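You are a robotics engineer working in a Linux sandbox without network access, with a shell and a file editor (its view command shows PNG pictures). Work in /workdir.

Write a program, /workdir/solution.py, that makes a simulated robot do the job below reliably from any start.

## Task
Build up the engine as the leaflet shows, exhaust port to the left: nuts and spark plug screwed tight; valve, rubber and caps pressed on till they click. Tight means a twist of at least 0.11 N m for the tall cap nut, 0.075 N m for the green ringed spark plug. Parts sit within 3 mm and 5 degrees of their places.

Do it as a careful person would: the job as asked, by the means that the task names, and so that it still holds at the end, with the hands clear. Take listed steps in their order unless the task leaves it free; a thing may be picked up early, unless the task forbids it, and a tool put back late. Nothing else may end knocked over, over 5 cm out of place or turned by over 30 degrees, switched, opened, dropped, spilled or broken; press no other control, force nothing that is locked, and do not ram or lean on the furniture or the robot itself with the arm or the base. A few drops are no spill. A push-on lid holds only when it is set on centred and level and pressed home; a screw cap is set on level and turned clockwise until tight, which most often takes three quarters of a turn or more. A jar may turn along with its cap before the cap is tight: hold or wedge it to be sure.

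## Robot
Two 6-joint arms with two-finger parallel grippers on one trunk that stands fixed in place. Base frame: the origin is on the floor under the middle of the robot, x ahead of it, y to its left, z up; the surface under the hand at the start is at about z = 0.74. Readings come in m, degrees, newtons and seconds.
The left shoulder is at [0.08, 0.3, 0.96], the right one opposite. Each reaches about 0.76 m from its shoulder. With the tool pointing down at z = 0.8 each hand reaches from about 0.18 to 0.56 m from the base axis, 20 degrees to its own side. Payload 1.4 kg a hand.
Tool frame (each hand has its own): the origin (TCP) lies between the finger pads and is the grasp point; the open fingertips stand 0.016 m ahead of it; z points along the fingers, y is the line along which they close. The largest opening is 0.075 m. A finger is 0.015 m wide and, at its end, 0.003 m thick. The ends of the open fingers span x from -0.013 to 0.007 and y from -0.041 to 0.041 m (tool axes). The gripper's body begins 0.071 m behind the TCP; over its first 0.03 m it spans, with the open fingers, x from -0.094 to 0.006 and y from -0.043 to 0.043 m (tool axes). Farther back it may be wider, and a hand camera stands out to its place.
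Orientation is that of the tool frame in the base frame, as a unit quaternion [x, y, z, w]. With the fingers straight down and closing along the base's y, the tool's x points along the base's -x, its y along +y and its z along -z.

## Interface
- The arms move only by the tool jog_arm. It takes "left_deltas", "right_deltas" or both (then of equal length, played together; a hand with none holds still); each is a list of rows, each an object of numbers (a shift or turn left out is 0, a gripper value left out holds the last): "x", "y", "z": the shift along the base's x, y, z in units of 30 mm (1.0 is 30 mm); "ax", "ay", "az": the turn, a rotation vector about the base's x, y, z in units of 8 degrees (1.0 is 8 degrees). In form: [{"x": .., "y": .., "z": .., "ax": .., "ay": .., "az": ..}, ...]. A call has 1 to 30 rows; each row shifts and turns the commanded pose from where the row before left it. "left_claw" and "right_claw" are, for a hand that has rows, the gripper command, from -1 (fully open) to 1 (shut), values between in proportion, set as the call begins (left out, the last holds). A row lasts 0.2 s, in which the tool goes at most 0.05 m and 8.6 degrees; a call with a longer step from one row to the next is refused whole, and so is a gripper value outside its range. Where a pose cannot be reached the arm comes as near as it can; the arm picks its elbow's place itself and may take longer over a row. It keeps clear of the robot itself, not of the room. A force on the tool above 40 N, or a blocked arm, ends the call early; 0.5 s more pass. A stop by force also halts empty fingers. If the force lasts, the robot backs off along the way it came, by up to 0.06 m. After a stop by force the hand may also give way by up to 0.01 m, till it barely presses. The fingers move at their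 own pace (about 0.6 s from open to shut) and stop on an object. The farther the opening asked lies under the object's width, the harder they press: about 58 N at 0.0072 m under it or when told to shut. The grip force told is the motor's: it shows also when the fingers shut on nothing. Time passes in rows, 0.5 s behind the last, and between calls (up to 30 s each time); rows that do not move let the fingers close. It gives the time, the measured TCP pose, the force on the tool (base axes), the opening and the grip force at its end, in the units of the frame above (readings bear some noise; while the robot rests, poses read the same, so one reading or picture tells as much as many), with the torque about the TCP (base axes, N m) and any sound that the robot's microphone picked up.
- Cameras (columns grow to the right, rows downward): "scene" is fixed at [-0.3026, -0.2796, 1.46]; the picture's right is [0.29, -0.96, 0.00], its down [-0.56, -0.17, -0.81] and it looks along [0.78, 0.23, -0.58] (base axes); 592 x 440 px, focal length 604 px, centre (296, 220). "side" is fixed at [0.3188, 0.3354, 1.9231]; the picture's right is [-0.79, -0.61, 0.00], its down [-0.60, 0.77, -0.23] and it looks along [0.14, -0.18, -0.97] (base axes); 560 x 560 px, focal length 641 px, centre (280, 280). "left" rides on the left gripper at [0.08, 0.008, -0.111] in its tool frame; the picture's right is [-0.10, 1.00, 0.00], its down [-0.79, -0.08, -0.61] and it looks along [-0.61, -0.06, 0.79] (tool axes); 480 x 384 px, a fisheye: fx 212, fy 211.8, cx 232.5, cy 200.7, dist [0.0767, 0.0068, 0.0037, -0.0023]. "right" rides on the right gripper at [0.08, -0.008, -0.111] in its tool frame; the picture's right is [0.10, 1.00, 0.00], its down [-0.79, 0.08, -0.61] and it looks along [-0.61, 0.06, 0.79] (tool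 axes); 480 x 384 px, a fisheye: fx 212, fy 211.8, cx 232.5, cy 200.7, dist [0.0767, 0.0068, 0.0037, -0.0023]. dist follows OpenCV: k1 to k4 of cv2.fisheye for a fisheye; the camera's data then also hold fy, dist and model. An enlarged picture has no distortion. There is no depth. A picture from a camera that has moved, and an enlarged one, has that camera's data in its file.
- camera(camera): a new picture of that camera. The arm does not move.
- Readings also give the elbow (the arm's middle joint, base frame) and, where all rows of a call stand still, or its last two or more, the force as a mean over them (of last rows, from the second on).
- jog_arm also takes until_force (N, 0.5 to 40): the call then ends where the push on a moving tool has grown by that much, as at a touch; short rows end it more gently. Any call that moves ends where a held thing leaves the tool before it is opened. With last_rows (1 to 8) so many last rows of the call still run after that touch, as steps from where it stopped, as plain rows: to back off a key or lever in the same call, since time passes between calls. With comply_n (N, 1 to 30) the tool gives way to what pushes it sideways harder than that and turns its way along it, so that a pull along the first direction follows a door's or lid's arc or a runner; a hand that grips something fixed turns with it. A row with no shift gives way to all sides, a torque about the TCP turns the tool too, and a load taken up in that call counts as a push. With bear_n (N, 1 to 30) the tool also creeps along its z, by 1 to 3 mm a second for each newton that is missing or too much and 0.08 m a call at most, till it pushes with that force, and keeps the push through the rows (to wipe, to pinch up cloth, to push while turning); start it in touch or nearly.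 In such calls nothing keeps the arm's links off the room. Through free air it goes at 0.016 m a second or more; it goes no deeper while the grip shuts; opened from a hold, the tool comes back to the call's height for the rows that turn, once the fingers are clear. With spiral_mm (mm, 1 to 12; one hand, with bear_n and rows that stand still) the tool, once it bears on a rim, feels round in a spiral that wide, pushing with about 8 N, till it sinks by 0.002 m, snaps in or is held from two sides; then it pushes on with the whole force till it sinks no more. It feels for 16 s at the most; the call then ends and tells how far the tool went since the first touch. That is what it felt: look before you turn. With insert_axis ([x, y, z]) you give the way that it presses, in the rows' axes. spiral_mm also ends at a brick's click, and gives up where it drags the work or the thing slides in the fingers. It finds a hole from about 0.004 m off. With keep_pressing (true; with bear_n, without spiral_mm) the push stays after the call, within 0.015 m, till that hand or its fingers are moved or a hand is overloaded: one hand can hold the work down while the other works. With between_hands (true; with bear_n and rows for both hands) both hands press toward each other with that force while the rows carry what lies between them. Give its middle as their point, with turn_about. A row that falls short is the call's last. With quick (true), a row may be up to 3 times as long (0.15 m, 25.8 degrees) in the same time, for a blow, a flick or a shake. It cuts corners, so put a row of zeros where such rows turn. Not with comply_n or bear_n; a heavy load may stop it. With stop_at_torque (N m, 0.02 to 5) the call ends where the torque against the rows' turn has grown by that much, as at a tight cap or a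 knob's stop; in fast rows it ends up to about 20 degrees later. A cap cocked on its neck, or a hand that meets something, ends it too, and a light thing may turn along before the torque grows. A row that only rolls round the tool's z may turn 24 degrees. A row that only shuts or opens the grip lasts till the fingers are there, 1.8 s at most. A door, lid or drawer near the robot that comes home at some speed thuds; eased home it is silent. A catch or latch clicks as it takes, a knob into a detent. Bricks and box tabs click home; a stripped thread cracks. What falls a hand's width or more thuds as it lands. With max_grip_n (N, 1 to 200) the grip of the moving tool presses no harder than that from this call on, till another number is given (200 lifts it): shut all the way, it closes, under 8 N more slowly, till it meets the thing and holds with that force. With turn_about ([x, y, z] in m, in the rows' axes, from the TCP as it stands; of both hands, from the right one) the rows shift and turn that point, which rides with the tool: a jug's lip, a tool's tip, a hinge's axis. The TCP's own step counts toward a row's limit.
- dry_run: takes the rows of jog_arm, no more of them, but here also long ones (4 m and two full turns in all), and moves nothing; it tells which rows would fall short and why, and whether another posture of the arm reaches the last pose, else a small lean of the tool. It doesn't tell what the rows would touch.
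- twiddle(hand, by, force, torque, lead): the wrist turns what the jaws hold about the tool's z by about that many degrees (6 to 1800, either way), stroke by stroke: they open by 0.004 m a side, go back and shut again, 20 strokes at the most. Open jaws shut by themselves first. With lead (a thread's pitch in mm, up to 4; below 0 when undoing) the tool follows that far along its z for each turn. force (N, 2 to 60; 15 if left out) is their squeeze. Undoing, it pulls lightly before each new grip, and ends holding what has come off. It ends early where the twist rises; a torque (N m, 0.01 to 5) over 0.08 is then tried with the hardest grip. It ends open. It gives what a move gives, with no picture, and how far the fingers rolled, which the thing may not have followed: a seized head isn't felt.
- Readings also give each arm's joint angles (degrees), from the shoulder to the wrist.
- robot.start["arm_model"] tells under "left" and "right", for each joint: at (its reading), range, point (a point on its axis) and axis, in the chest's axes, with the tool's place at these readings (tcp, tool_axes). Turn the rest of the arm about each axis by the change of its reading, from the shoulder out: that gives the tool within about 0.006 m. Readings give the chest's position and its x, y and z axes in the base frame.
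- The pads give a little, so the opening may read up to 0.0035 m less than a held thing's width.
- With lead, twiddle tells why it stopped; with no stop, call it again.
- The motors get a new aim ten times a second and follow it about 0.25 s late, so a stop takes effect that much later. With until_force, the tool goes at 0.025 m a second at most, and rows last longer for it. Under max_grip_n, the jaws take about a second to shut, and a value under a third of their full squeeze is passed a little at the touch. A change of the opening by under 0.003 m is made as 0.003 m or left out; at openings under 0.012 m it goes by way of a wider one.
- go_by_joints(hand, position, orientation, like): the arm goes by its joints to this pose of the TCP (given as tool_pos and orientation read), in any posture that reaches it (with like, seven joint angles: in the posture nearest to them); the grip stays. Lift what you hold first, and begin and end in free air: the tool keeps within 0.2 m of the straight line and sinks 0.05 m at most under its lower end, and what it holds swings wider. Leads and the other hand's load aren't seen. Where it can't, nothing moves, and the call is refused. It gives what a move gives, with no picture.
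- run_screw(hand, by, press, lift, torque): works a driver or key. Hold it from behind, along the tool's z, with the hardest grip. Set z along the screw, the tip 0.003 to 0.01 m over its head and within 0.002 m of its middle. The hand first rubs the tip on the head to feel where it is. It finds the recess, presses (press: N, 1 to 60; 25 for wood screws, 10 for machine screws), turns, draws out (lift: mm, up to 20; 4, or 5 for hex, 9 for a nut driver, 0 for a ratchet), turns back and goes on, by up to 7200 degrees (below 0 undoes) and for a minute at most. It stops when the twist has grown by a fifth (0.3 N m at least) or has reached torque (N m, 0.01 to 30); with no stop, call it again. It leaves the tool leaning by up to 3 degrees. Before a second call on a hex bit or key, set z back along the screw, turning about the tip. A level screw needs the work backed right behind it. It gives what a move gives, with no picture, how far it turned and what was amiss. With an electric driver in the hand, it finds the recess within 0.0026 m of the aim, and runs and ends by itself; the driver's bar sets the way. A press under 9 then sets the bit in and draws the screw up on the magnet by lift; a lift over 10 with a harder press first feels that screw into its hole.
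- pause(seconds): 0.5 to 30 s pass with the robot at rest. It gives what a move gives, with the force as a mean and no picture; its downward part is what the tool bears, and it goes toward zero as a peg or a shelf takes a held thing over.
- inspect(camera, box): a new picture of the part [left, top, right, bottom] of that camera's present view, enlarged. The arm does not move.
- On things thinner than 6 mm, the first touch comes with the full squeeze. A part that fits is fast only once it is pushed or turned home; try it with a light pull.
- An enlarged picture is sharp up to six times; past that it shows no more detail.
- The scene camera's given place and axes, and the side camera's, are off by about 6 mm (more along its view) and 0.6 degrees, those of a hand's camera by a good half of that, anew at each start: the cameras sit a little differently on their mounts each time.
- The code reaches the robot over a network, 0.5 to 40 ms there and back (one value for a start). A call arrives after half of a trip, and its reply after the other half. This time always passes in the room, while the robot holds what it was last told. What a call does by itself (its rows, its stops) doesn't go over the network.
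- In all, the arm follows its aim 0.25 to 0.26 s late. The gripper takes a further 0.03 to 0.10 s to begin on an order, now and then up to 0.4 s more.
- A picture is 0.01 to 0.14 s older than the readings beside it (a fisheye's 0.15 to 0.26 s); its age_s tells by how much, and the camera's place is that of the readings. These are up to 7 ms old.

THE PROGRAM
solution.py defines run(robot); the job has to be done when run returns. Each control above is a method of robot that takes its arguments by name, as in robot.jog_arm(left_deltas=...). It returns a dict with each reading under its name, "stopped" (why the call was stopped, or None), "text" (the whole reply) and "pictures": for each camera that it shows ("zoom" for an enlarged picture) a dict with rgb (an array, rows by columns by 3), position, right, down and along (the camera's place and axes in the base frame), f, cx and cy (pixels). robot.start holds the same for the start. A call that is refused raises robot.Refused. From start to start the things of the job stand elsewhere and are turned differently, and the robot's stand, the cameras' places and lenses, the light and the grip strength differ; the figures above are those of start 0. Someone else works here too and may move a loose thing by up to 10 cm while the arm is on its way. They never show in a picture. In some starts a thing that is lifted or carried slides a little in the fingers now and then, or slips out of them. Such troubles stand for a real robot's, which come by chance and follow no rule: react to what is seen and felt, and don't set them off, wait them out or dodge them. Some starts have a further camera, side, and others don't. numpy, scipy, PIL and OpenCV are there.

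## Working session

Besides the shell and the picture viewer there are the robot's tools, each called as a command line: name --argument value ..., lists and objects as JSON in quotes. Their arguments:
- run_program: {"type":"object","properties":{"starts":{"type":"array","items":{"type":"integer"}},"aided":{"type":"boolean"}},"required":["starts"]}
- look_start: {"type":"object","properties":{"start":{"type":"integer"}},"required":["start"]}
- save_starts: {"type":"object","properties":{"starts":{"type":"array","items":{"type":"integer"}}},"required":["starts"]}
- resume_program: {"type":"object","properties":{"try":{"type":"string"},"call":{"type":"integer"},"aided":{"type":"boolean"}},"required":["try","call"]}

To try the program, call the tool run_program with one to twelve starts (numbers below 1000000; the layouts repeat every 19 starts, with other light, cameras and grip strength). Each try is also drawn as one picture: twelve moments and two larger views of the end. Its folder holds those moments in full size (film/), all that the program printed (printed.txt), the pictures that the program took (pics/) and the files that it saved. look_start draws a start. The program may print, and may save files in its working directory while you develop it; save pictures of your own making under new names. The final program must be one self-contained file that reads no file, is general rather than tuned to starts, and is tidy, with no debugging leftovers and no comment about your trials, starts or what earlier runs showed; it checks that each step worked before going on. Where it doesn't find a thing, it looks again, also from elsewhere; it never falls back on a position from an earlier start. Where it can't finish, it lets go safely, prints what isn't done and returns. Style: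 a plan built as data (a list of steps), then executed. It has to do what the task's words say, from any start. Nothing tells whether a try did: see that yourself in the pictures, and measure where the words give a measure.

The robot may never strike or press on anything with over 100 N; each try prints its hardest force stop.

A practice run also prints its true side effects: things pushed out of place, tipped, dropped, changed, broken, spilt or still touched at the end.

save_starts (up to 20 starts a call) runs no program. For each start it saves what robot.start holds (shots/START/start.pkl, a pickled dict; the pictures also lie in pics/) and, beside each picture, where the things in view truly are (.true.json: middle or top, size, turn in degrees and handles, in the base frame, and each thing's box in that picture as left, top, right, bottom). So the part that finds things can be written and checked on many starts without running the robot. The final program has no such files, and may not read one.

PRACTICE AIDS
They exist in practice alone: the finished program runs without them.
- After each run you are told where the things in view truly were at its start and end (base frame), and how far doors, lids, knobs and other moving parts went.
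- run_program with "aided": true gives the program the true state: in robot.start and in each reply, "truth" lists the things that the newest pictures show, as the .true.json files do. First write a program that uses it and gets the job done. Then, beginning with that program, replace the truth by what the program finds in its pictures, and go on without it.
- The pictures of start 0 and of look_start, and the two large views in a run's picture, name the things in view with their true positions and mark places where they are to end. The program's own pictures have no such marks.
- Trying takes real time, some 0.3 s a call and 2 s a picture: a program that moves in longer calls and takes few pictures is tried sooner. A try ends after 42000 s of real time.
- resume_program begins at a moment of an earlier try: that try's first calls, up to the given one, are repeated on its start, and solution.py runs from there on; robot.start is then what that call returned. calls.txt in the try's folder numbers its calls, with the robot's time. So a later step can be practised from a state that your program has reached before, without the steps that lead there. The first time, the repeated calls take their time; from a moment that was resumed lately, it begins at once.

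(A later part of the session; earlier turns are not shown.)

```bash
cd /workdir; cat src/e_arm.py
```

```text
# ---------------------------------------------------------------- the room and the arms

class Body(Frame):
    """A thing with a shape and a pose."""

    def __init__(self, name, shape, T, parent=None, halo=-0.25 * MM):
        super().__init__(T, parent, shape)
        self.name, self.halo = name, halo

    def centre(self):
        return apply(self.world(), self.shape.middle)


def trunk_shape():
    s = Shape(10)
    s.box((-250, -380, 815), (135, 380, 895), "black")
    s.box((-160, -50, 895), (-30, 50, 1500), "black")
    return s.finish()


class Room:
    """Everything that stands on or by the bench."""

    def __init__(self):
        self.trunk = Body("trunk", trunk_shape(), np.eye(4))
        self.bodies = []
        self.engine = None
        self.walls = np.zeros((0, 4))

    def clearance(self, balls, skip=(), table=True):
        """The least gap between the balls (rows of x, y, z and radius) and the things."""
        balls = balls.reshape(-1, 4)
        least = (balls[:, 2] - balls[:, 3]).min() - TABLE if table else 1.0
        for wall in self.walls:
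            least = min(least, (balls[:, :3] @ wall[:3] + wall[3] - balls[:, 3]).min())
        low, high = (balls[:, :3] - balls[:, 3:]).min(0), (balls[:, :3] + balls[:, 3:]).max(0)
        for body in self.bodies:
            centre = body.centre()
            if body not in skip and norm(centre - np.clip(centre, low, high)) < body.shape.radius + 0.04:
                least = min(least, body.shape.gap(apply(inv(body.world()), balls[:, :3]), balls[:, 3]))
        return least


def carried(poses, balls):
    """Balls given in a frame, at each of its poses."""
    points = balls[:, :3] @ np.swapaxes(poses[..., :3, :3], -1, -2) + poses[..., None, :3, 3]
    return np.concatenate([points, np.broadcast_to(balls[:, 3:], points.shape[:-1] + (1,))], -1)


def hand_balls(opening):
    """Balls that cover the hand; those far from the fingertips are padded, since their place is less sure."""
    finger = FINGER_BALLS + [0, opening / 2, 0, 0]
    balls = np.vstack([finger, finger * [1, -1, 1, 1], PALM_BALLS])
    balls[:, 3] += 0.03 * np.maximum(np.linalg.norm(balls[:, :3] * [1, 0, 1], axis=1) - 0.02, 0)
    return balls


def stance(yaw, pitch, roll=0.0):
    """Tool orientations that lean from straight down towards a heading, then roll about the fingers."""
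    return turns(2, yaw) @ turns(1, -pitch) @ DOWN @ turns(2, roll)


def poses_of(positions, matrices):
    T = np.zeros(np.broadcast_shapes(np.shape(positions)[:-1], np.shape(matrices)[:-2]) + (4, 4))
    T[..., :3, :3], T[..., :3, 3], T[..., 3, 3] = matrices, positions, 1
    return T


FOLDED = np.radians([0, -52, 130, 58, 90, 0])
ROOM_TO_LIMITS = 4 * DEG
MOST_OPEN = 0.075
JOINT_COST = np.array([1.5, 1.0, 1.0, 0.6, 0.6, 0.4])
UNLOADED = np.array([True, False, False, False, True, True])
JITTER = np.array([0.08, 0.13, 0.17, 0.2, 0.2, 0.3]) * DEG
STIFFNESS = np.array([80.0, 80.0, 80.0, 10.0, 10.0, 10.0])


class Arm:
    """One arm with its hand and camera. Poses are the true ones, as far as they are known."""

    def __init__(self, robot, side, room):
        self.robot, self.side, self.room = robot, side, room
        self.linkage = Linkage(robot.start, side)
        self.lens = robot.start["pictures"][side]
        self.other = self.load = self.aim = None
        self.fix, self.fixed_at = np.eye(4), FOLDED
        self.q, self.slack = FOLDED, np.zeros(6)
        self.adrift, self.boost = False, np.full(6, 1.1)
        self.read(robot.start)
        axes = rot(rotvec(np.c_[self.lens["right"], self.lens["down"], self.lens["along"]]))
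        self.mount = inv(self.told) @ pose(self.lens["position"], axes)

    # ---- readings

    def read(self, reply):
        self.reply = reply
        self.told = pose(reply[self.side + "_tool_pos"], Rotation.from_quat(reply[self.side + "_orientation"]).as_matrix())
        before, self.q = self.q, self.linkage.angles(reply[self.side + "_joint angles"], self.told[:3, 3])
        self.opening = float(reply[self.side + "_opening"])
        if self.aim is None:
            self.aim = self.q
        lead = self.aim - self.q
        loose = np.where(np.abs(lead) > 0.15 * DEG, np.sign(lead), self.slack + (self.q - before) / (0.16 * DEG))
        self.slack = np.clip(np.where(UNLOADED, loose, lead / self.friction(self.q)), -1, 1)
        self.hand = Frame(self.correction(self.q) @ self.modelled())
        self.fingers = [Body("finger", shape, pose((0, side * self.opening / 2, 0)), self.hand, 0.6 * MM)
                        for side, shape in FINGERS.items()]
        self.palm = Body("palm", PALM, np.eye(4), self.hand, 3 * MM)
        if self.load is not None:
            self.load.parent = self.hand

    def modelled(self):
        return self.linkage.true(self.q, self.slack)[2]

    def correction(self, q):
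        """What the last sighting of the engine added to the model; it fades away from that posture."""
        share = math.exp(-(norm(q - self.fixed_at) / 0.6) ** 2)
        anchor = self.linkage.links(self.fixed_at)[2]
        return blend(anchor, self.fix @ anchor, share) @ inv(anchor)

    def learn(self):
        """Keep what a fit has found of the hand's pose."""
        self.fix, self.fixed_at = self.hand.T @ inv(self.modelled()), self.q

    def postures(self, T):
        """The readings that give these poses of the hand, and the room left to the joints' limits."""
        middle = self.linkage.readings(T.reshape(-1, 4, 4)[-1])[0]
        return self.linkage.readings(inv(self.correction(middle)) @ T)

    def friction(self, q):
        """How far the command must be ahead of each joint to keep it moving."""
        load = np.abs(self.linkage.weight(q))
        return (np.array([0.35, 0.35, 0.6, 1.0, 0.95, 0.74]) + load * [0, 0.12, 0.08, 0.25, 0, 0]) * DEG

    # ---- keeping clear

    def limb_balls(self, q):
        points, axes, _ = self.linkage.true(q)
        back = unit(points[..., 2, :] - points[..., 3, :])
        knee = points[..., 2, :] + 0.055 * np.cross(axes[..., 2, :], back)
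        spans = [(points[..., 1, :], points[..., 2, :], 5, 0.05), (knee, points[..., 3, :], 6, 0.045),
                 (points[..., 4, :], points[..., 4, :] - 0.06 * axes[..., 4, :], 3, 0.04)]
        return np.stack([np.concatenate([a + (b - a) * share, np.full(a.shape[:-1] + (1,), radius)], -1)
                         for a, b, count, radius in spans for share in np.linspace(0, 1, count)], -2)

    def outline(self, q):
        """A few coarse balls for the whole arm."""
        hand = np.array([(-0.04, 0, -0.15, 0.04), (-0.07, 0, -0.07, 0.06), (-0.02, 0, -0.07, 0.06),
                         (-0.01, 0, -0.015, 0.045), (0.04, 0, -0.122, 0.025), (0.088, 0, -0.122, 0.025)])
        if self.load is not None:
            hand = np.vstack([hand, np.r_[apply(self.load.T, self.load.shape.middle), self.load.shape.radius]])
        return np.concatenate([self.limb_balls(q), carried(self.linkage.true(q)[2], hand)], -2)

    def apart(self, q, other_q):
        a, b = self.outline(q).reshape(-1, 1, 4), self.other.outline(other_q).reshape(1, -1, 4)
        return float((np.linalg.norm(a[..., :3] - b[..., :3], axis=2) - a[..., 3] - b[..., 3]).min())

    def clearance(self, q, opening=None, skip=(), table=True):
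        """The least gap between the empty arm, in any of these postures, and the room or the trunk."""
        hand = carried(self.linkage.true(q)[2], hand_balls(self.opening if opening is None else opening))
        limbs = self.limb_balls(q)
        outer = np.concatenate([hand[..., ::3, :], hand[..., -8:, :], limbs[..., 6:, :]], -2).reshape(-1, 4)
        least = min(self.room.trunk.shape.gap(outer[:, :3], outer[:, 3]) - 0.012,
                    self.room.clearance(limbs[..., 3:, :], skip) - 0.01)
        return least if least < 0 else min(least, self.room.clearance(hand, skip, table))

    def free(self, path):
        """The least gap on a way through open space, the load and the other arm included."""
        skip = [self.load]
        least = min(self.apart(path, self.other.q) - 0.005, self.clearance(path, skip=skip))
        if self.load is not None and least > 0:
            load = carried(self.linkage.true(path)[2] @ self.load.T, self.load.shape.skin)
            outer = load.reshape(-1, 4)
            least = min(least, self.room.clearance(load, skip), self.room.trunk.shape.gap(outer[:, :3], outer[:, 3]))
        return least

    def divided(self, corners, shift, turn_by):
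        """Postures along straight lines in joint space, close enough for the tool to move in such steps."""
        path = [corners[0][None]]
        for a, b in zip(corners, corners[1:]):
            T = self.linkage.links(np.linspace(a, b, 9))[2]
            steps = np.array([gap(P, Q) for P, Q in zip(T, T[1:])])
            count = 8 * max(np.linalg.norm(steps[:, :3], axis=1).max() / shift,
                            np.linalg.norm(steps[:, 3:], axis=1).max() / turn_by)
            path.append(np.linspace(a, b, int(count) + 2)[1:])
        return np.vstack(path)

    def detours(self, start, goal):
        yield []
        for lift in (8, 16, 28):
            up = np.array([0, -lift, 0, lift / 2, 0, 0]) * DEG
            yield [(start + goal) / 2 + up]
            yield [start + up]
            yield [goal + up]
            yield [start + up, goal + up]
        yield [np.r_[q[0], FOLDED[1:]] for q in (start, goal)]
        chance = np.random.default_rng(0)
        for spread in np.linspace(0.1, 0.5, 60):
            up = np.array([0, -spread, 0, 0, 0, 0])
            yield [q + up + chance.normal(0, spread / 2, 6) for q in (start, goal)]

    def route(self, goal):
        """Corners in joint space of a free way to a posture."""
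        ends = [min(self.free(q[None]), 0.02) - 0.003 for q in (self.q, goal)]
        limits = self.linkage.limits + [ROOM_TO_LIMITS, -ROOM_TO_LIMITS]
        for detour in self.detours(self.q, goal):
            corners = [self.q] + [np.clip(q, np.maximum(limits[:, 0], [-2, -2, 0.5, -2, 0, -3]), limits[:, 1])
                                  for q in detour] + [goal]
            path = self.divided(corners, 0.02, 8 * DEG)
            if (self.free(path[:3]) > min(ends) and self.free(path[-3:]) > min(ends)
                    and (len(path) < 7 or self.free(path[3:-3]) > max(min(ends), 0.012))):
                return corners
        raise Trouble(f"the {self.side} arm finds no free way")

    # ---- moving

    def play(self, aims, **options):
        """Command these postures, one a row. Tells why the arm stopped early, if it did."""
        rows, last = [], self.linkage.links(self.aim)[2]
        for q, T in zip(aims, self.linkage.links(np.asarray(aims))[2]):
            step = gap(last, T)
            count = int(max(norm(step[:3]) / 0.049, norm(step[3:]) / (8.5 * DEG))) + 1
            values = np.r_[step[:3] / 0.03, step[3:] / (8 * DEG)] / count
            for k in range(count):
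                rows.append((dict(zip(("x", "y", "z", "ax", "ay", "az"), values.tolist())),
                             pose(last[:3, 3] + step[:3] * (k + 1) / count,
                                  rot(step[3:] * (k + 1) / count) @ last[:3, :3])))
            last = T
        for first in range(0, len(rows), 30):
            part = rows[first:first + 30]
            reply = self.robot.jog_arm(**{self.side + "_deltas": [row for row, _ in part]}, **options)
            trouble = reply["stopped"] or ("out of reach" if "out of reach" in reply["text"] else None)
            self.aim = None if trouble else self.linkage.solve(part[-1][1])[0]
            self.read(reply)
            if trouble:
                self.adrift = True
                return trouble
        return None

    def follow(self, path, rest=2, push=0.0):
        """Go along postures, with the command ahead of each joint by its friction and by a push."""
        path = np.vstack([self.q, path])
        leads, lead = [], np.clip((self.aim - self.q) / self.friction(self.q), -1, 1)
        for k in range(1, len(path)):
            ahead = path[min(k + 2, len(path) - 1)] - path[k - 1]
            moving = np.minimum(np.abs(ahead) / (0.12 * DEG), 1) ** 2
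            lead = moving * np.sign(ahead) + (1 - moving) * lead * 0.5
            leads.append(lead)
        aims = path[1:] + np.array(leads) * (self.friction(path[1:]) - self.linkage.errors[PLAY]) + push
        trouble = self.play(np.vstack([aims] + [aims[-1]] * rest))
        record('follow', self, path)
        return trouble

    def travel(self, goal, rest=2):
        """Go through open space to a posture."""
        if self.adrift:
            self.anchor()
        speed = 0.04 if self.load is None else 0.032
        trouble = self.follow(self.divided(self.route(goal), speed, 8 * DEG)[1:], rest)
        if trouble or np.abs(self.q - goal).max() > 6 * DEG:
            raise Trouble(f"the {self.side} arm did not get through: {trouble}")

    def anchor(self):
        """Set the command anew, since it is not known exactly after a stop."""
        try:
            reply = self.robot.go_by_joints(hand=self.side, position=self.told[:3, 3].tolist(),
                                            orientation=Rotation.from_matrix(self.told[:3, :3]).as_quat().tolist(),
                                            like=list(self.reply[self.side + "_joint angles"]))
        except self.robot.Refused:
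            return
        self.aim, self.adrift = self.q, False
        self.read(reply)

    def park(self):
        goal = FOLDED + [-5 * DEG, 0, 0, 0, 0, 0]
        if np.abs(self.q - goal).max() > 6 * DEG:
            self.travel(goal, rest=0)

    def glide(self, goal, step=0.012, rest=2):
        """Go straight to a pose."""
        way = gap(self.hand.T, goal)
        count = int(max(norm(way[:3]) / step, norm(way[3:]) / (500 * step * DEG))) + 1
        path, room = self.postures(np.array([blend(self.hand.T, goal, (k + 1) / count) for k in range(count)]))
        if room.min() < -3 * DEG:
            raise Trouble(f"the {self.side} arm cannot reach")
        return self.follow(path, rest)

    def sinking(self, point):
        """The way in which a point of the hand goes down when the shoulder alone turns."""
        return unit(self.linkage.jacobian(self.q, point)[:3, 1])

    def nudge_by(self, error, point, weights):
        """Make up for a small shift and turn of a point of the hand, by a short tug on the fewest joints."""
        J, error, options = weights @ self.linkage.jacobian(self.q, point), weights @ error, []
        for chosen in itertools.product((0, 1), repeat=6):
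            step = np.linalg.solve((J * chosen).T @ (J * chosen) + 1e-4 * np.eye(6), (J * chosen).T @ error)
            options.append((norm(error - J @ step) ** 2 + norm(J * chosen * JITTER) ** 2, step))
        step = min(options[1:], key=lambda option: option[0])[1]
        way, start, play = np.sign(step), self.q, self.linkage.errors[PLAY]
        link = start + play * self.slack
        end, friction = link + step - play * way, self.friction(start) * way
        tug, hold = (np.where(step, end + friction * share, self.aim) for share in (self.boost, 0.55))
        self.play([tug, tug, hold])
        share = (self.q + play * self.slack - link) / np.where(step, step, np.nan)
        trace('   step', step / DEG, 'share', share, 'boost', self.boost)
        self.boost = np.clip(self.boost * np.where(share < 0.45, 1.13, np.where(share > 1.6, 0.88, 1)), 0.7, 2.2)

    def settle(self, goal, tolerance=1.2 * MM, tries=6):
        """Bring the fingertips close to where a pose puts them."""
        weights = np.diag([1, 1, 1, 0.02, 0.02, 0.02])
        for _ in range(tries):
            error = gap(self.hand.T, goal)
            trace('settle', weights @ error * 1000)
            if norm(weights @ error) < tolerance:
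                break
            self.nudge_by(error, self.hand.T[:3, 3], weights)

    def sink(self, point, depth):
        """Lower a point of the hand by turning the shoulder alone, which keeps it from straying sideways."""
        by = depth / -self.linkage.jacobian(self.q, point)[2, 1]
        aims = np.tile(self.q + (self.aim - self.q) * 0.5, (6, 1))
        aims[:, 1] = self.q[1] + self.friction(self.q)[1] * 1.1 + by * np.array([0, 0.25, 0.5, 0.75, 1, 1])
        return self.play(aims)

    def leaning(self, force, point):
        """The lead of the command with which a point of the hand pushes with a force."""
        torque = self.linkage.jacobian(self.q, point)[:3].T @ force
        return torque / STIFFNESS

    def jaws(self, opening, force=200, rows=1):
        """Open or shut the fingers; they press with this force at the most."""
        claw = float(np.clip(1 - 2 * opening / MOST_OPEN, -1, 1))
        return self.play([self.aim] * rows, **{self.side + "_claw": claw}, max_grip_n=force)

    # ---- seeing

    def box_round(self, centre, half):
        """The box of the fisheye picture whose enlargement covers a square, given as slopes off the axis."""
        lens = self.lens
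        matrix = np.array([[lens["f"], 0, lens["cx"]], [0, lens.get("fy", lens["f"]), lens["cy"]], [0, 0, 1.0]])
        dist, size = np.array(lens["dist"], float), lens["rgb"].shape[1::-1]
        corners = np.array([[-1, -1], [1, -1], [1, 1], [-1, 1.0]])
        pixels = cv2.fisheye.distortPoints((centre + half * corners)[None], matrix, dist)[0]
        box = np.array([max(pixels[0, 0], pixels[3, 0]), max(pixels[0, 1], pixels[1, 1]),
                        min(pixels[1, 0], pixels[2, 0]), min(pixels[2, 1], pixels[3, 1])])
        box[:2] = np.clip(box[:2], 0, np.array(size) - 20.0)
        box[2:] = np.clip(box[2:], box[:2] + 20, size)
        return box.tolist()

    def picture(self, point, radius):
        """An enlarged picture of the ball round a point."""
        local = apply(inv(self.hand.T @ self.mount), point)
        depth = max(local[2], 0.03)
        half = min(max(radius * norm(local) / depth ** 2, 0.17), 1.1)
        reply = self.robot.inspect(camera=self.side, box=self.box_round(np.clip(local[:2] / depth, -1.3, 1.3), half))
        view = View(reply["pictures"]["zoom"], Frame(self.mount, self.hand))
        view.arm, view.covers = self, self.fingers + [self.palm]
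        return view

    def cover(self):
        """The arm as another camera sees it."""
        return self.fingers + [self.palm, Body("camera", CAMERA, np.eye(4), self.hand, 2 * MM)]

    def viewpoints(self, point, far, rise, want=None):
        """Postures from which the camera sees a point past the fingers, the most convenient first."""
        outward = heading(point - self.linkage.foot)
        yaw, pitch, roll, distance = (a.ravel() for a in np.meshgrid(
            outward + np.arange(-180, 180, 15) * DEG, np.arange(90 - rise[1], 91 - rise[0], 8) * DEG,
            np.array([-70, -35, 0, 35, 70]) * DEG, np.linspace(*far, 4)))
        R = stance(yaw, pitch, roll)
        eyes = point - R[:, :, 2] * distance[:, None]
        R = R @ turns(1, np.array(11 * DEG))
        q, room = self.linkage.readings(poses_of(eyes - R @ self.mount[:3, 3], R))
        cost = np.linalg.norm((q - self.q) * JOINT_COST, axis=1) + 8 * (distance - far[0])
        if want is not None:
            cost += want(eyes)
        order = [k for k in np.argsort(cost) if room[k] > 2 * ROOM_TO_LIMITS]
        return q[order], eyes[order]

    def face(self, point, far=(0.2, 0.32), rise=(35, 90), want=None, sees=None, avoid=None):
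        """Take the camera to where it sees a point. Tells whether there is such a place."""
        ways = 0
        for q, eye in itertools.islice(zip(*self.viewpoints(point, far, rise, want)), 400):
            if avoid is not None and self.apart(q, avoid) < 0.015:
                continue
            if (sees is None or sees(eye)) and self.free(q[None]) > 0.025:
                try:
                    self.travel(q, rest=3)
                    return True
                except Trouble:
                    ways += 1
                    if ways > 2:
                        break
        return False
```

```bash
cd /workdir; cat src/f_start.py src/g_parts.py
```

```text
# ---------------------------------------------------------------- getting one's bearings

def tint(rgb):
    """Redness, yellowness and brightness, all as logarithms."""
    r, g, b = np.moveaxis(np.log(np.asarray(rgb, np.float32) + 8), -1, 0)
    return np.stack([r - g, g - b, (r + g + b) / 3], -1)


def lock(view, engine, frame, covers=(), turn_by=8, reach=24):
    """Find a badly known frame, which carries the engine or the camera, by the engine's edges. Gives the match."""
    start, results = frame.T.copy(), []
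    ray = unit(engine.centre() - view.eye())
    motions = [about(view.eye(), rot(ray * a * DEG)) for a in range(-turn_by, turn_by + 1, 2)]
    for _, motion in guesses(view, engine, covers, motions, reach, 5, keep=2):
        frame.T = start.copy()
        move_frame(frame, motion if frame is engine else inv(motion))
        fit([(view, engine)], [frame], covers, reach=20)
        match, count = fit([(view, engine)], [frame], covers)[0]
        results.append((match * min(count / 150, 1), frame.T.copy(), frame.spread))
    match, frame.T, frame.spread = max(results, key=lambda result: result[0])
    return match


def spot_engine(view):
    """The engine, found by its red plate, and how well it matches."""
    cell = 4 * MM
    grid = np.stack(np.broadcast_arrays(np.arange(0.15, 0.95, cell)[None], np.arange(-0.7, 0.7, cell)[:, None], TABLE), -1)
    colour = tint(cv2.remap(view.soft, view.project(grid).astype(np.float32), None, cv2.INTER_LINEAR))
    red = ((colour[..., 0] > 0.5) & (colour[..., 1] < 0.5 * colour[..., 0])).astype(np.uint8)
    red = cv2.morphologyEx(red, cv2.MORPH_OPEN, np.ones((2, 2), np.uint8))
    blobs = cv2.connectedComponents(cv2.dilate(red, np.ones((9, 9), np.uint8)))[1] * red
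    sizes = np.bincount(blobs.ravel(), minlength=2)
    best, shape = (None, 0.0), engine_shape()
    for number in 1 + np.argsort(-sizes[1:])[:3]:
        if sizes[number] < 100:
            break
        points = grid[blobs == number]
        middle = (points.min(0) + points.max(0)) / 2
        tries = []
        for yaw in np.arange(-200, 21, 5) * DEG:
            body = Body("engine", shape, pose(middle - 0.055 * compass(yaw), rot(Z * yaw)))
            tries.append(guesses(view, body, [], [np.eye(4)], 16, 4)[0] + (body,))
        for _, motion, body in sorted(tries, key=lambda item: -item[0])[:3]:
            body.T[:3, 3] = view.on_level(view.project(apply(motion, body.T[:3, 3])), TABLE)
            start = body.doubt((0.05, 0.05, 0.02), (0.05, 0.05, 0.2)).T.copy()
            fit([(view, body)], [body], reach=16)
            match, count = fit([(view, body)], [body])[0]
            if match * min(count / 150, 1) > best[1] and norm(body.T[:3, 3] - start[:3, 3]) < 0.08:
                best = body, match * min(count / 150, 1)
        if best[1] > 0.6:
            break
    return best


def find_mount(arm):
    """Find how the camera sits on the hand from the look of the fingers."""
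    camera, pairs = Frame(arm.mount).doubt(3 * MM, 0.3 * DEG), []
    for opening in (0.07, 0.03):
        arm.jaws(opening, rows=3)
        view = arm.picture(apply(arm.hand.T, [0, 0, -0.015]), 0.075)
        view.frame, camera.parent = camera, None
        for finger in arm.fingers:
            pairs.append((view, Body("finger", finger.shape, finger.T)))
        view.covers = [Body("palm", PALM, np.eye(4), halo=3 * MM)]
    fit(pairs, [camera], reach=20)
    if min(match for match, _ in fit(pairs, [camera])) < 0.4:
        return False
    arm.mount = camera.T
    return True


BENCH = (-0.57, -0.255), (0.55, 0.44)


def unknown_shape():
    """The space that is kept out of till the things on the bench have been seen."""
    s = Shape(50)
    s.box((-600, -260, 0), (600, 450, 190), "grey")
    s.solid([(x, y, z) for x in (-560, 130) for y, z in ((100, 0), (250, 380), (450, 380), (450, 0))], "grey")
    return s.finish()


class Eyes:
    """What the two hand cameras find out about the arms and the engine."""

    def __init__(self, robot):
        self.robot, self.room = robot, Room()
        self.arms = [Arm(robot, side, self.room) for side in ("left", "right")]
        self.arms[0].other, self.arms[1].other = self.arms[::-1]
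        self.engine, self.sightings = None, []

    def place(self, x, y, z=0.0):
        """A point given in mm in the engine's frame."""
        return apply(self.engine.T, np.array([x, y, z]) * MM)

    def set_engine(self, engine):
        """Stand the engine level on the bench; the bench's walls go with it."""
        engine.T = pose((*engine.T[:2, 3], TABLE), rot(Z * heading(engine.T[:3, 0])))
        self.engine = self.room.engine = engine
        right, back = engine.T[:3, 0], engine.T[:3, 1]
        self.room.walls = np.array([np.r_[right, -right @ apply(engine.T, (*BENCH[0], 0))],
                                    np.r_[-back, back @ apply(engine.T, (*BENCH[1], 0))]])

    def wide_views(self):
        for arm in self.arms:
            yield arm.picture(np.array([0.48, 0.3 * arm.linkage.foot[1], TABLE]), 0.24)
        for name, picture in self.robot.start["pictures"].items():
            if name not in ("left", "right"):
                twice = {key: 2 * picture[key] for key in ("f", "cx", "cy")}
                twice["rgb"] = cv2.resize(picture["rgb"], None, fx=2, fy=2, interpolation=cv2.INTER_CUBIC)
                axes = rot(rotvec(np.c_[picture["right"], picture["down"], picture["along"]]))
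                yield View(twice, Frame(pose(picture["position"], axes)))
        for swivel in (25, 0, 50, -20):
            for arm in self.arms:
                yaw = -math.copysign(swivel * DEG, arm.linkage.foot[1])
                spot = arm.linkage.foot * [1, 1, 0] + 0.28 * compass(yaw) + 1.06 * Z
                arm.travel(arm.postures(pose(spot, stance(yaw, 20 * DEG)))[0], rest=3)
                yield arm.picture(spot * [1, 1, 0] + 0.15 * compass(yaw) + TABLE * Z, 0.24)
                arm.park()

    def find_engine(self):
        best = None, 0.0
        for count, view in enumerate(self.wide_views()):
            best = max(best, spot_engine(view), key=lambda found: found[1])
            if best[1] > 0.8 or (best[1] > 0.7 and count > 2):
                return best[0]
        if best[1] < 0.5:
            raise Trouble("the engine is not to be seen")
        return best[0]

    def covers(self, arm):
        """What may hide things from an arm's camera."""
        return [body for body in self.room.bodies if body.name != "unknown"] + arm.other.cover()

    def sight(self, arm, rough=False):
        """Take a picture of the engine and learn from it where the hand is. Tells whether that worked."""
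        view = arm.picture(self.place(45, 0, 80), 0.15)
        arm.hand.doubt(0.03 if rough else 0.004, 0.08 if rough else 0.02)
        match = lock(view, self.engine, arm.hand, self.covers(arm), *((8, 24) if rough else (0, 8)))
        if match < 0.7:
            arm.read(arm.reply)
            return False
        self.sightings.append((arm.linkage, arm.q, arm.slack, inv(self.engine.T) @ arm.hand.T, arm.hand.spread / 8))
        return True

    def study(self, arm, views=7):
        """Look at the engine from postures that tell most about the arm's errors."""
        target, done = self.place(45, 0, 70), 0
        for _ in range(2 * views):
            postures = arm.viewpoints(target, (0.27, 0.36), (35, 90))[0]
            postures = postures[thinned(len(postures), 150)]
            doubts = []
            for q in postures:
                influence = arm.linkage.influence(q, np.zeros(6))[1] * np.array([1, 1, 1, 0.15, 0.15, 0.15])[:, None]
                doubts.append(math.log(np.trace(influence @ arm.linkage.spread @ influence.T))
                              - (0.35 if done else 3) * norm((q - arm.q) * JOINT_COST))
            for q in postures[np.argsort(doubts)[::-1]]:
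                if norm(q - arm.q) > 0.3 and arm.free(q[None]) > 0.025 and (done > 1 or arm.linkage.true(q)[2][2, 3] > 1.01):
                    arm.travel(q, rest=3)
                    break
            if self.sight(arm, rough=done < 3):
                done += 1
                calibrate(self.sightings, self.engine, True)
                self.set_engine(self.engine)
                arm.read(arm.reply)
            if done == views:
                return
        if done < 4:
            raise Trouble(f"the {arm.side} camera does not make out the engine")

    def get_bearings(self):
        """Lift the hands, find the engine and learn the errors of the arms and cameras."""
        for arm in self.arms:
            arm.glide(pose(arm.hand.T[:3, 3] + [-0.01, 0, 0.13], stance(0.0, 8 * DEG)), step=0.03)
            if not find_mount(arm):
                arm.glide(shifted(arm.hand.T, [-0.04, 0, 0.02]), step=0.03)
                find_mount(arm)
            arm.jaws(0.06)
        self.set_engine(self.find_engine())
        self.room.bodies = [self.engine, Body("unknown", unknown_shape(), np.eye(4), self.engine)]
        for arm in self.arms:
            arm.other.park()
            self.study(arm)


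# ---------------------------------------------------------------- the parts, and how they may be held

def pinch(centre, across, width, reach, leans, cost=0.0):
    """Holds that close along a line through a part (mm), with the fingertips reaching so far past it.

    A lean is the tool's angle from the part's axis; above zero the hand's camera is on the low side."""
    holds = []
    for lean in leans:
        R = stance(heading(across) - math.pi / 2, lean * DEG)
        position = np.array(centre) - R @ [-0.3 * reach, 0, 16 - reach]
        holds.append((pose(position * MM, R), width * MM, cost))
    return holds


def wall_pinch(bore, outside, top, depth, sides, leans):
    """Holds with one finger in a bore and one outside, their lowest corner so deep under the top (mm)."""
    holds = []
    blade = np.vstack([[(FINGER_EDGE, 0, -59), (FINGER_EDGE, 0, 16)], np.c_[FINGER[:, 1], 0 * FINGER[:, 1], FINGER[:, 0]]])
    for side, way, lean in itertools.product(sides, (1, -1), leans):
        out = compass(side * DEG)
        R = stance(heading(way * out) - math.pi / 2, lean * DEG)
        along, z = blade @ R.T @ np.cross(out, Z), blade @ R[2]
        low = z.argmin()
        rim = z[low] + depth
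        ends = [np.interp(rim, z[part], along[part]) for part in (slice(low, None, -1), slice(low, None))]
        inner = math.sqrt(bore ** 2 - ((ends[0] - ends[1]) / 2) ** 2)
        position = out * (inner + outside) / 2 - np.cross(out, Z) * np.mean(ends) + Z * (top - rim)
        holds.append((pose(position * MM, R), (outside - inner) * MM, abs(lean - 20) / 60))
    return holds


def lying(radius, middle, roll=0.0, slant=0.0):
    """A part on its side, with its middle over the origin."""
    return pose((0, 0, radius * MM), rot(Y * (90 + slant) * DEG) @ rot(Z * roll * DEG)) @ pose((0, 0, -middle * MM))


UPRIGHT = np.eye(4)


def upside_down(height):
    return pose((0, 0, height * MM), rot(X * math.pi))


MARGINS = (7 * MM, 4.5 * MM, 3 * MM)


class Kind:
    """A sort of part. Its frame has z up as it sits in the engine, and the origin at its lower end."""

    def __init__(self, name, shape, order, holds, grip, rests):
        self.name, self.shape, self.order, self.grip, self.rests = name, shape, order, grip, rests
        self.spins = poses_of(np.zeros(3), turns(2, np.arange(order or 24) * 2 * math.pi / (order or 24)))
        self.holds, self.widths, self.costs = (np.array(column) for column in zip(*holds))
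        balls = hand_balls(self.widths.min() + 2 * MARGINS[-1])
        ways = np.array([rot(X * a) @ (x, 0, z) for a in (-0.5, -0.1, 0.1, 0.5) for x, z in polygon(1.0, 72)])
        self.extremes = balls[np.unique((ways @ balls[:, :3].T + balls[:, 3]).argmax(1))]


ANY_LEAN = range(-96, 104, 8)
STEEP = range(-24, 66, 6)

OIL_CAP = Kind("oil cap", oil_cap_shape(), 0, pinch((0, 0, 17), Y, 26, 5, range(-176, 181, 8)), 40,
               [UPRIGHT, upside_down(24.2), lying(13, 16)])
VALVE = Kind("valve", valve_shape(), 2,
             pinch((0, 0, 30.5), Y, 48, 4, ANY_LEAN) + pinch((0, 0, 30.5), X, 44, 4, ANY_LEAN, 0.3)
             + [hold for a in range(0, 180, 15) for hold in pinch((0, 0, 41), compass(a * DEG), 26, 3, STEEP, 0.5)],
             40, [UPRIGHT])
RUBBER = Kind("rubber", rubber_shape(), 0, pinch((0, 0, 21), Y, 36.7, 7, ANY_LEAN), 30,
              [UPRIGHT, upside_down(30), lying(18.3, 15)])
DOWEL = Kind("dowel", dowel_shape(), 0, pinch((0, 0, 10.5), Y, 10, 4.5, ANY_LEAN), 40, [UPRIGHT, lying(5, 8)])
BASE_GASKET = Kind("base gasket", gasket_shape(86, 26.6, 5.4, "green"), 4,
                   wall_pinch(26.6, 43, 0.75, 5.5, [0], STEEP), 20, [UPRIGHT])
BARREL = Kind("barrel", barrel_shape(), 1, wall_pinch(21.2, 47, 74, 13, [0, 90, 180, 270], STEEP), 200, [UPRIGHT])
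HEAD_GASKET = Kind("head gasket", gasket_shape(80, 22, 4, "copper"), 4,
                   wall_pinch(22, 40, 0.75, 5.5, [0], STEEP), 20, [UPRIGHT])
HEAD = Kind("head", head_shape(), 2, pinch((0, 0, 27), X, 33.2, 9, STEEP), 200, [UPRIGHT])
WASHER = Kind("washer", washer_shape(), 0, pinch((0, 0, 1.25), Y, 16, 3.5, STEEP), 40, [UPRIGHT])
NUT = Kind("nut", nut_shape(), 0, pinch((0, 0, 19), Y, 15, 3.5, ANY_LEAN), 40, [UPRIGHT, lying(6.5, 13, 30)])
PLUG = Kind("plug", plug_shape(), 0, pinch((0, 0, 46), Y, 12, 5, ANY_LEAN), 200, [lying(10.3, 35, 30)])
PLUG_CAP = Kind("plug cap", plug_cap_shape(), 0, pinch((0, 0, 27), Y, 21, 5, ANY_LEAN), 40, [UPRIGHT, lying(10.5, 23)])


class Part(Body):
    fuzz = 0.8

    def __init__(self, kind, T):
        super().__init__(kind.name, kind.shape, T)
        self.kind, self.fitted = kind, False

    def hand_over(self, parent):
        self.T = self.world() if parent is None else inv(parent.world()) @ self.world()
        self.parent = parent


# ---------------------------------------------------------------- planning a move

HOVER = 0.035
REGRASP_COST = 2.5


def exit_way(T):
    """The most upward way in the plane of the fingers."""
    return unit(Z - T[..., 2:3, 1] * T[..., :3, 1])


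class Station:
    """The ways in which one arm can hold a part at one pose, and what each costs."""

    def __init__(self, arm, part, T, rise=HOVER, taking=True, extra=None, skip=()):
        self.arm, self.kind, self.T, self.taking, self.skip = arm, part.kind, T, taking, [part, *skip]
        kind = part.kind
        self.poses = T @ kind.spins[None] @ kind.holds[:, None]
        self.rise = rise * exit_way(self.poses)
        self.costs, self.q = np.full(self.poses.shape[:2], np.inf), np.zeros(self.poses.shape[:2] + (6,))
        self.openings = np.zeros(self.costs.shape)
        low = (self.poses[..., 2, :3] @ kind.extremes[:, :3].T - kind.extremes[:, 3]).min(-1) + self.poses[..., 2, 3] - TABLE
        able = (low > 0.3 * MM) & (np.abs(self.poses[..., 2, 1]) < 0.6)
        poses = self.poses[able]
        q, room = arm.linkage.readings(poses)
        room = np.minimum(room, arm.linkage.readings(poses_of(poses[:, :3, 3] + self.rise[able], poses[:, :3, :3]))[1])
        cost = (2 * np.exp(-np.maximum(room, 0) / (8 * DEG)) + np.exp(-low[able] / (1.5 * MM)) + 0.1 * (q[:, 5] / 1.5) ** 2
                + 0.15 * (q[:, 4] - math.pi / 2) ** 2 + 6 * poses[:, 2, 1] ** 2 + (0 if extra is None else extra(poses)))
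        self.q[able], self.costs[able] = q, np.where(room > 2 * DEG, cost, np.inf)
        self.costs += kind.costs[:, None] / 2

    def check(self, hold, spin):
        """Add what the things round about cost."""
        T, best = self.poses[hold, spin], np.inf
        path = self.arm.linkage.readings(np.array([shifted(T, k * self.rise[hold, spin]) for k in (0, 0.3, 1)]))[0]
        for margin in MARGINS if self.taking else MARGINS[-1:]:
            opening = min(self.kind.widths[hold] + 2 * margin, MOST_OPEN)
            balls = carried(T, hand_balls(opening))
            least = self.arm.clearance(path, opening, self.skip, table=False)
            if least > 0.3 * MM and (balls[:, 2] - balls[:, 3]).min() > TABLE + 0.3 * MM:
                cost = 2 * math.exp(-least / (2.5 * MM)) + self.taking * (MARGINS[0] - margin) * 120
                if cost < best:
                    best, self.openings[hold, spin] = cost, opening
            if least > 6 * MM or least < -6 * MM:
                break
        self.costs[hold, spin] += best
        self.openings[hold, spin] = max(self.openings[hold, spin], MM)

    def confirm(self, hold):
        """Check the best spin for a hold against the things round about. Tells whether it already was."""
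        spin = int(self.costs[hold].argmin())
        known = self.openings[hold, spin] > 0
        if not known:
            self.check(hold, spin)
        return known


class Move:
    """One arm's way to take a part at one station and to put it down at another."""

    def __init__(self, source, target, hold):
        self.arm, self.final, self.width = source.arm, not target.taking, source.kind.widths[hold]
        first, second = (int(station.costs[hold].argmin()) for station in (source, target))
        self.grasp, self.opening = inv(source.T) @ source.poses[hold, first], source.openings[hold, first]
        self.centre = (source.kind.spins[first] @ source.kind.holds[hold])[:3, 3]
        self.goal = target.poses[hold, second] @ inv(self.grasp)


def free_spots(room, arms, part, count=11):
    """Places on the bench, within easy reach and apart from each other, where a part may be put down."""
    grid = np.array(list(itertools.product(*(np.arange(a + 0.05, b - 0.05, 0.02) for a, b in zip(*BENCH)))))
    points = apply(room.engine.T, level(grid, 0))
    free = np.min([points @ wall[:3] + wall[3] for wall in room.walls] + [grid[:, 1] - BENCH[0][1]], axis=0)
    for body in room.bodies:
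        if body is not part:
            hull = ConvexHull(apply(body.world(), body.shape.corners)[:, :2]).equations
            free = np.minimum(free, (points[:, :2] @ hull[:, :2].T + hull[:, 2]).max(1))
    free -= part.shape.radius * 0.85
    reaches = np.sort([np.linalg.norm((points - arm.linkage.foot)[:, :2], axis=1) for arm in arms], axis=0)
    worth = np.minimum(free, 0.05) / 0.05 - (np.abs(reaches[0] - 0.4) / 0.17) ** 2 + 0.5 * (reaches[-1] < 0.55)
    worth[(free < 0.008) | (points[:, 0] < 0.2 + part.shape.radius) | (reaches[0] > 0.62)] = -np.inf
    spots = []
    while len(spots) < count and worth.max() > -np.inf:
        spots.append((points[worth.argmax()], free[worth.argmax()]))
        worth[np.linalg.norm(points - spots[-1][0], axis=1) < 0.065] = -np.inf
    return spots


def stopovers(room, arms, part):
    """Poses in which a part may rest between two holds, each with its cost."""
    for spot, free in free_spots(room, arms, part):
        for rest in part.kind.rests:
            order = part.kind.order if abs(rest[2, 2]) > 0.99 else 1
            for yaw in np.arange(0, 360 / order, 30) if order else [0]:
                yield pose(spot, rot(Z * yaw * DEG)) @ rest, REGRASP_COST + 2 * math.exp(-free / 0.015)


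def cheapest_way(stations, tolls, goals, most):
    """The cheapest chain of moves from the first station of an arm to its goal, and its cost."""
    costs = np.array([[station.costs.min(1) for station in row] for row in stations])
    while True:
        rested, layers, ends = np.r_[0, np.full(len(tolls) - 1, np.inf)], [], []
        for _ in range(most):
            taken = rested[:, None] + costs
            put = (taken.min(1)[:, None] + costs).transpose(1, 0, 2).reshape(len(tolls), -1)
            ends.append(taken.min(1) + [goal.costs.min(1) for goal in goals])
            layers.append((taken.argmin(1), put.argmin(1)))
            rested = put.min(1) + tolls
        if np.min(ends) == np.inf:
            return [], np.inf
        last, side, hold = np.unravel_index(np.argmin(ends), np.shape(ends))
        target, chain, sure = goals[side], [], True
        for layer in range(last, -1, -1):
            node = layers[layer][0][side, hold]
            chain.insert(0, (stations[side][node], target, hold))
            sure &= stations[side][node].confirm(hold) & target.confirm(hold)
            costs[side, node, hold] = stations[side][node].costs[hold].min()
            if target in stations[side]:
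                costs[side, stations[side].index(target), hold] = target.costs[hold].min()
            if layer:
                side, hold = divmod(layers[layer - 1][1][node], costs.shape[2])
                target = stations[side][node]
        if sure:
            return [Move(*link) for link in chain], float(np.min(ends))


def plan_moves(arms, part, goals):
    """The moves that bring a part to a goal: at once if that is easy, else by putting it down on the way."""
    stations = [[Station(arm, part, part.T)] for arm in arms]
    moves, cost = cheapest_way(stations, [np.inf], goals, 1)
    if cost > REGRASP_COST + 1.5:
        stops = list(stopovers(arms[0].room, arms, part))
        for arm, row in zip(arms, stations):
            row += [Station(arm, part, T) for T, _ in stops]
        moves, cost = cheapest_way(stations, [np.inf] + [toll for _, toll in stops], goals, 4)
    return moves, cost
```

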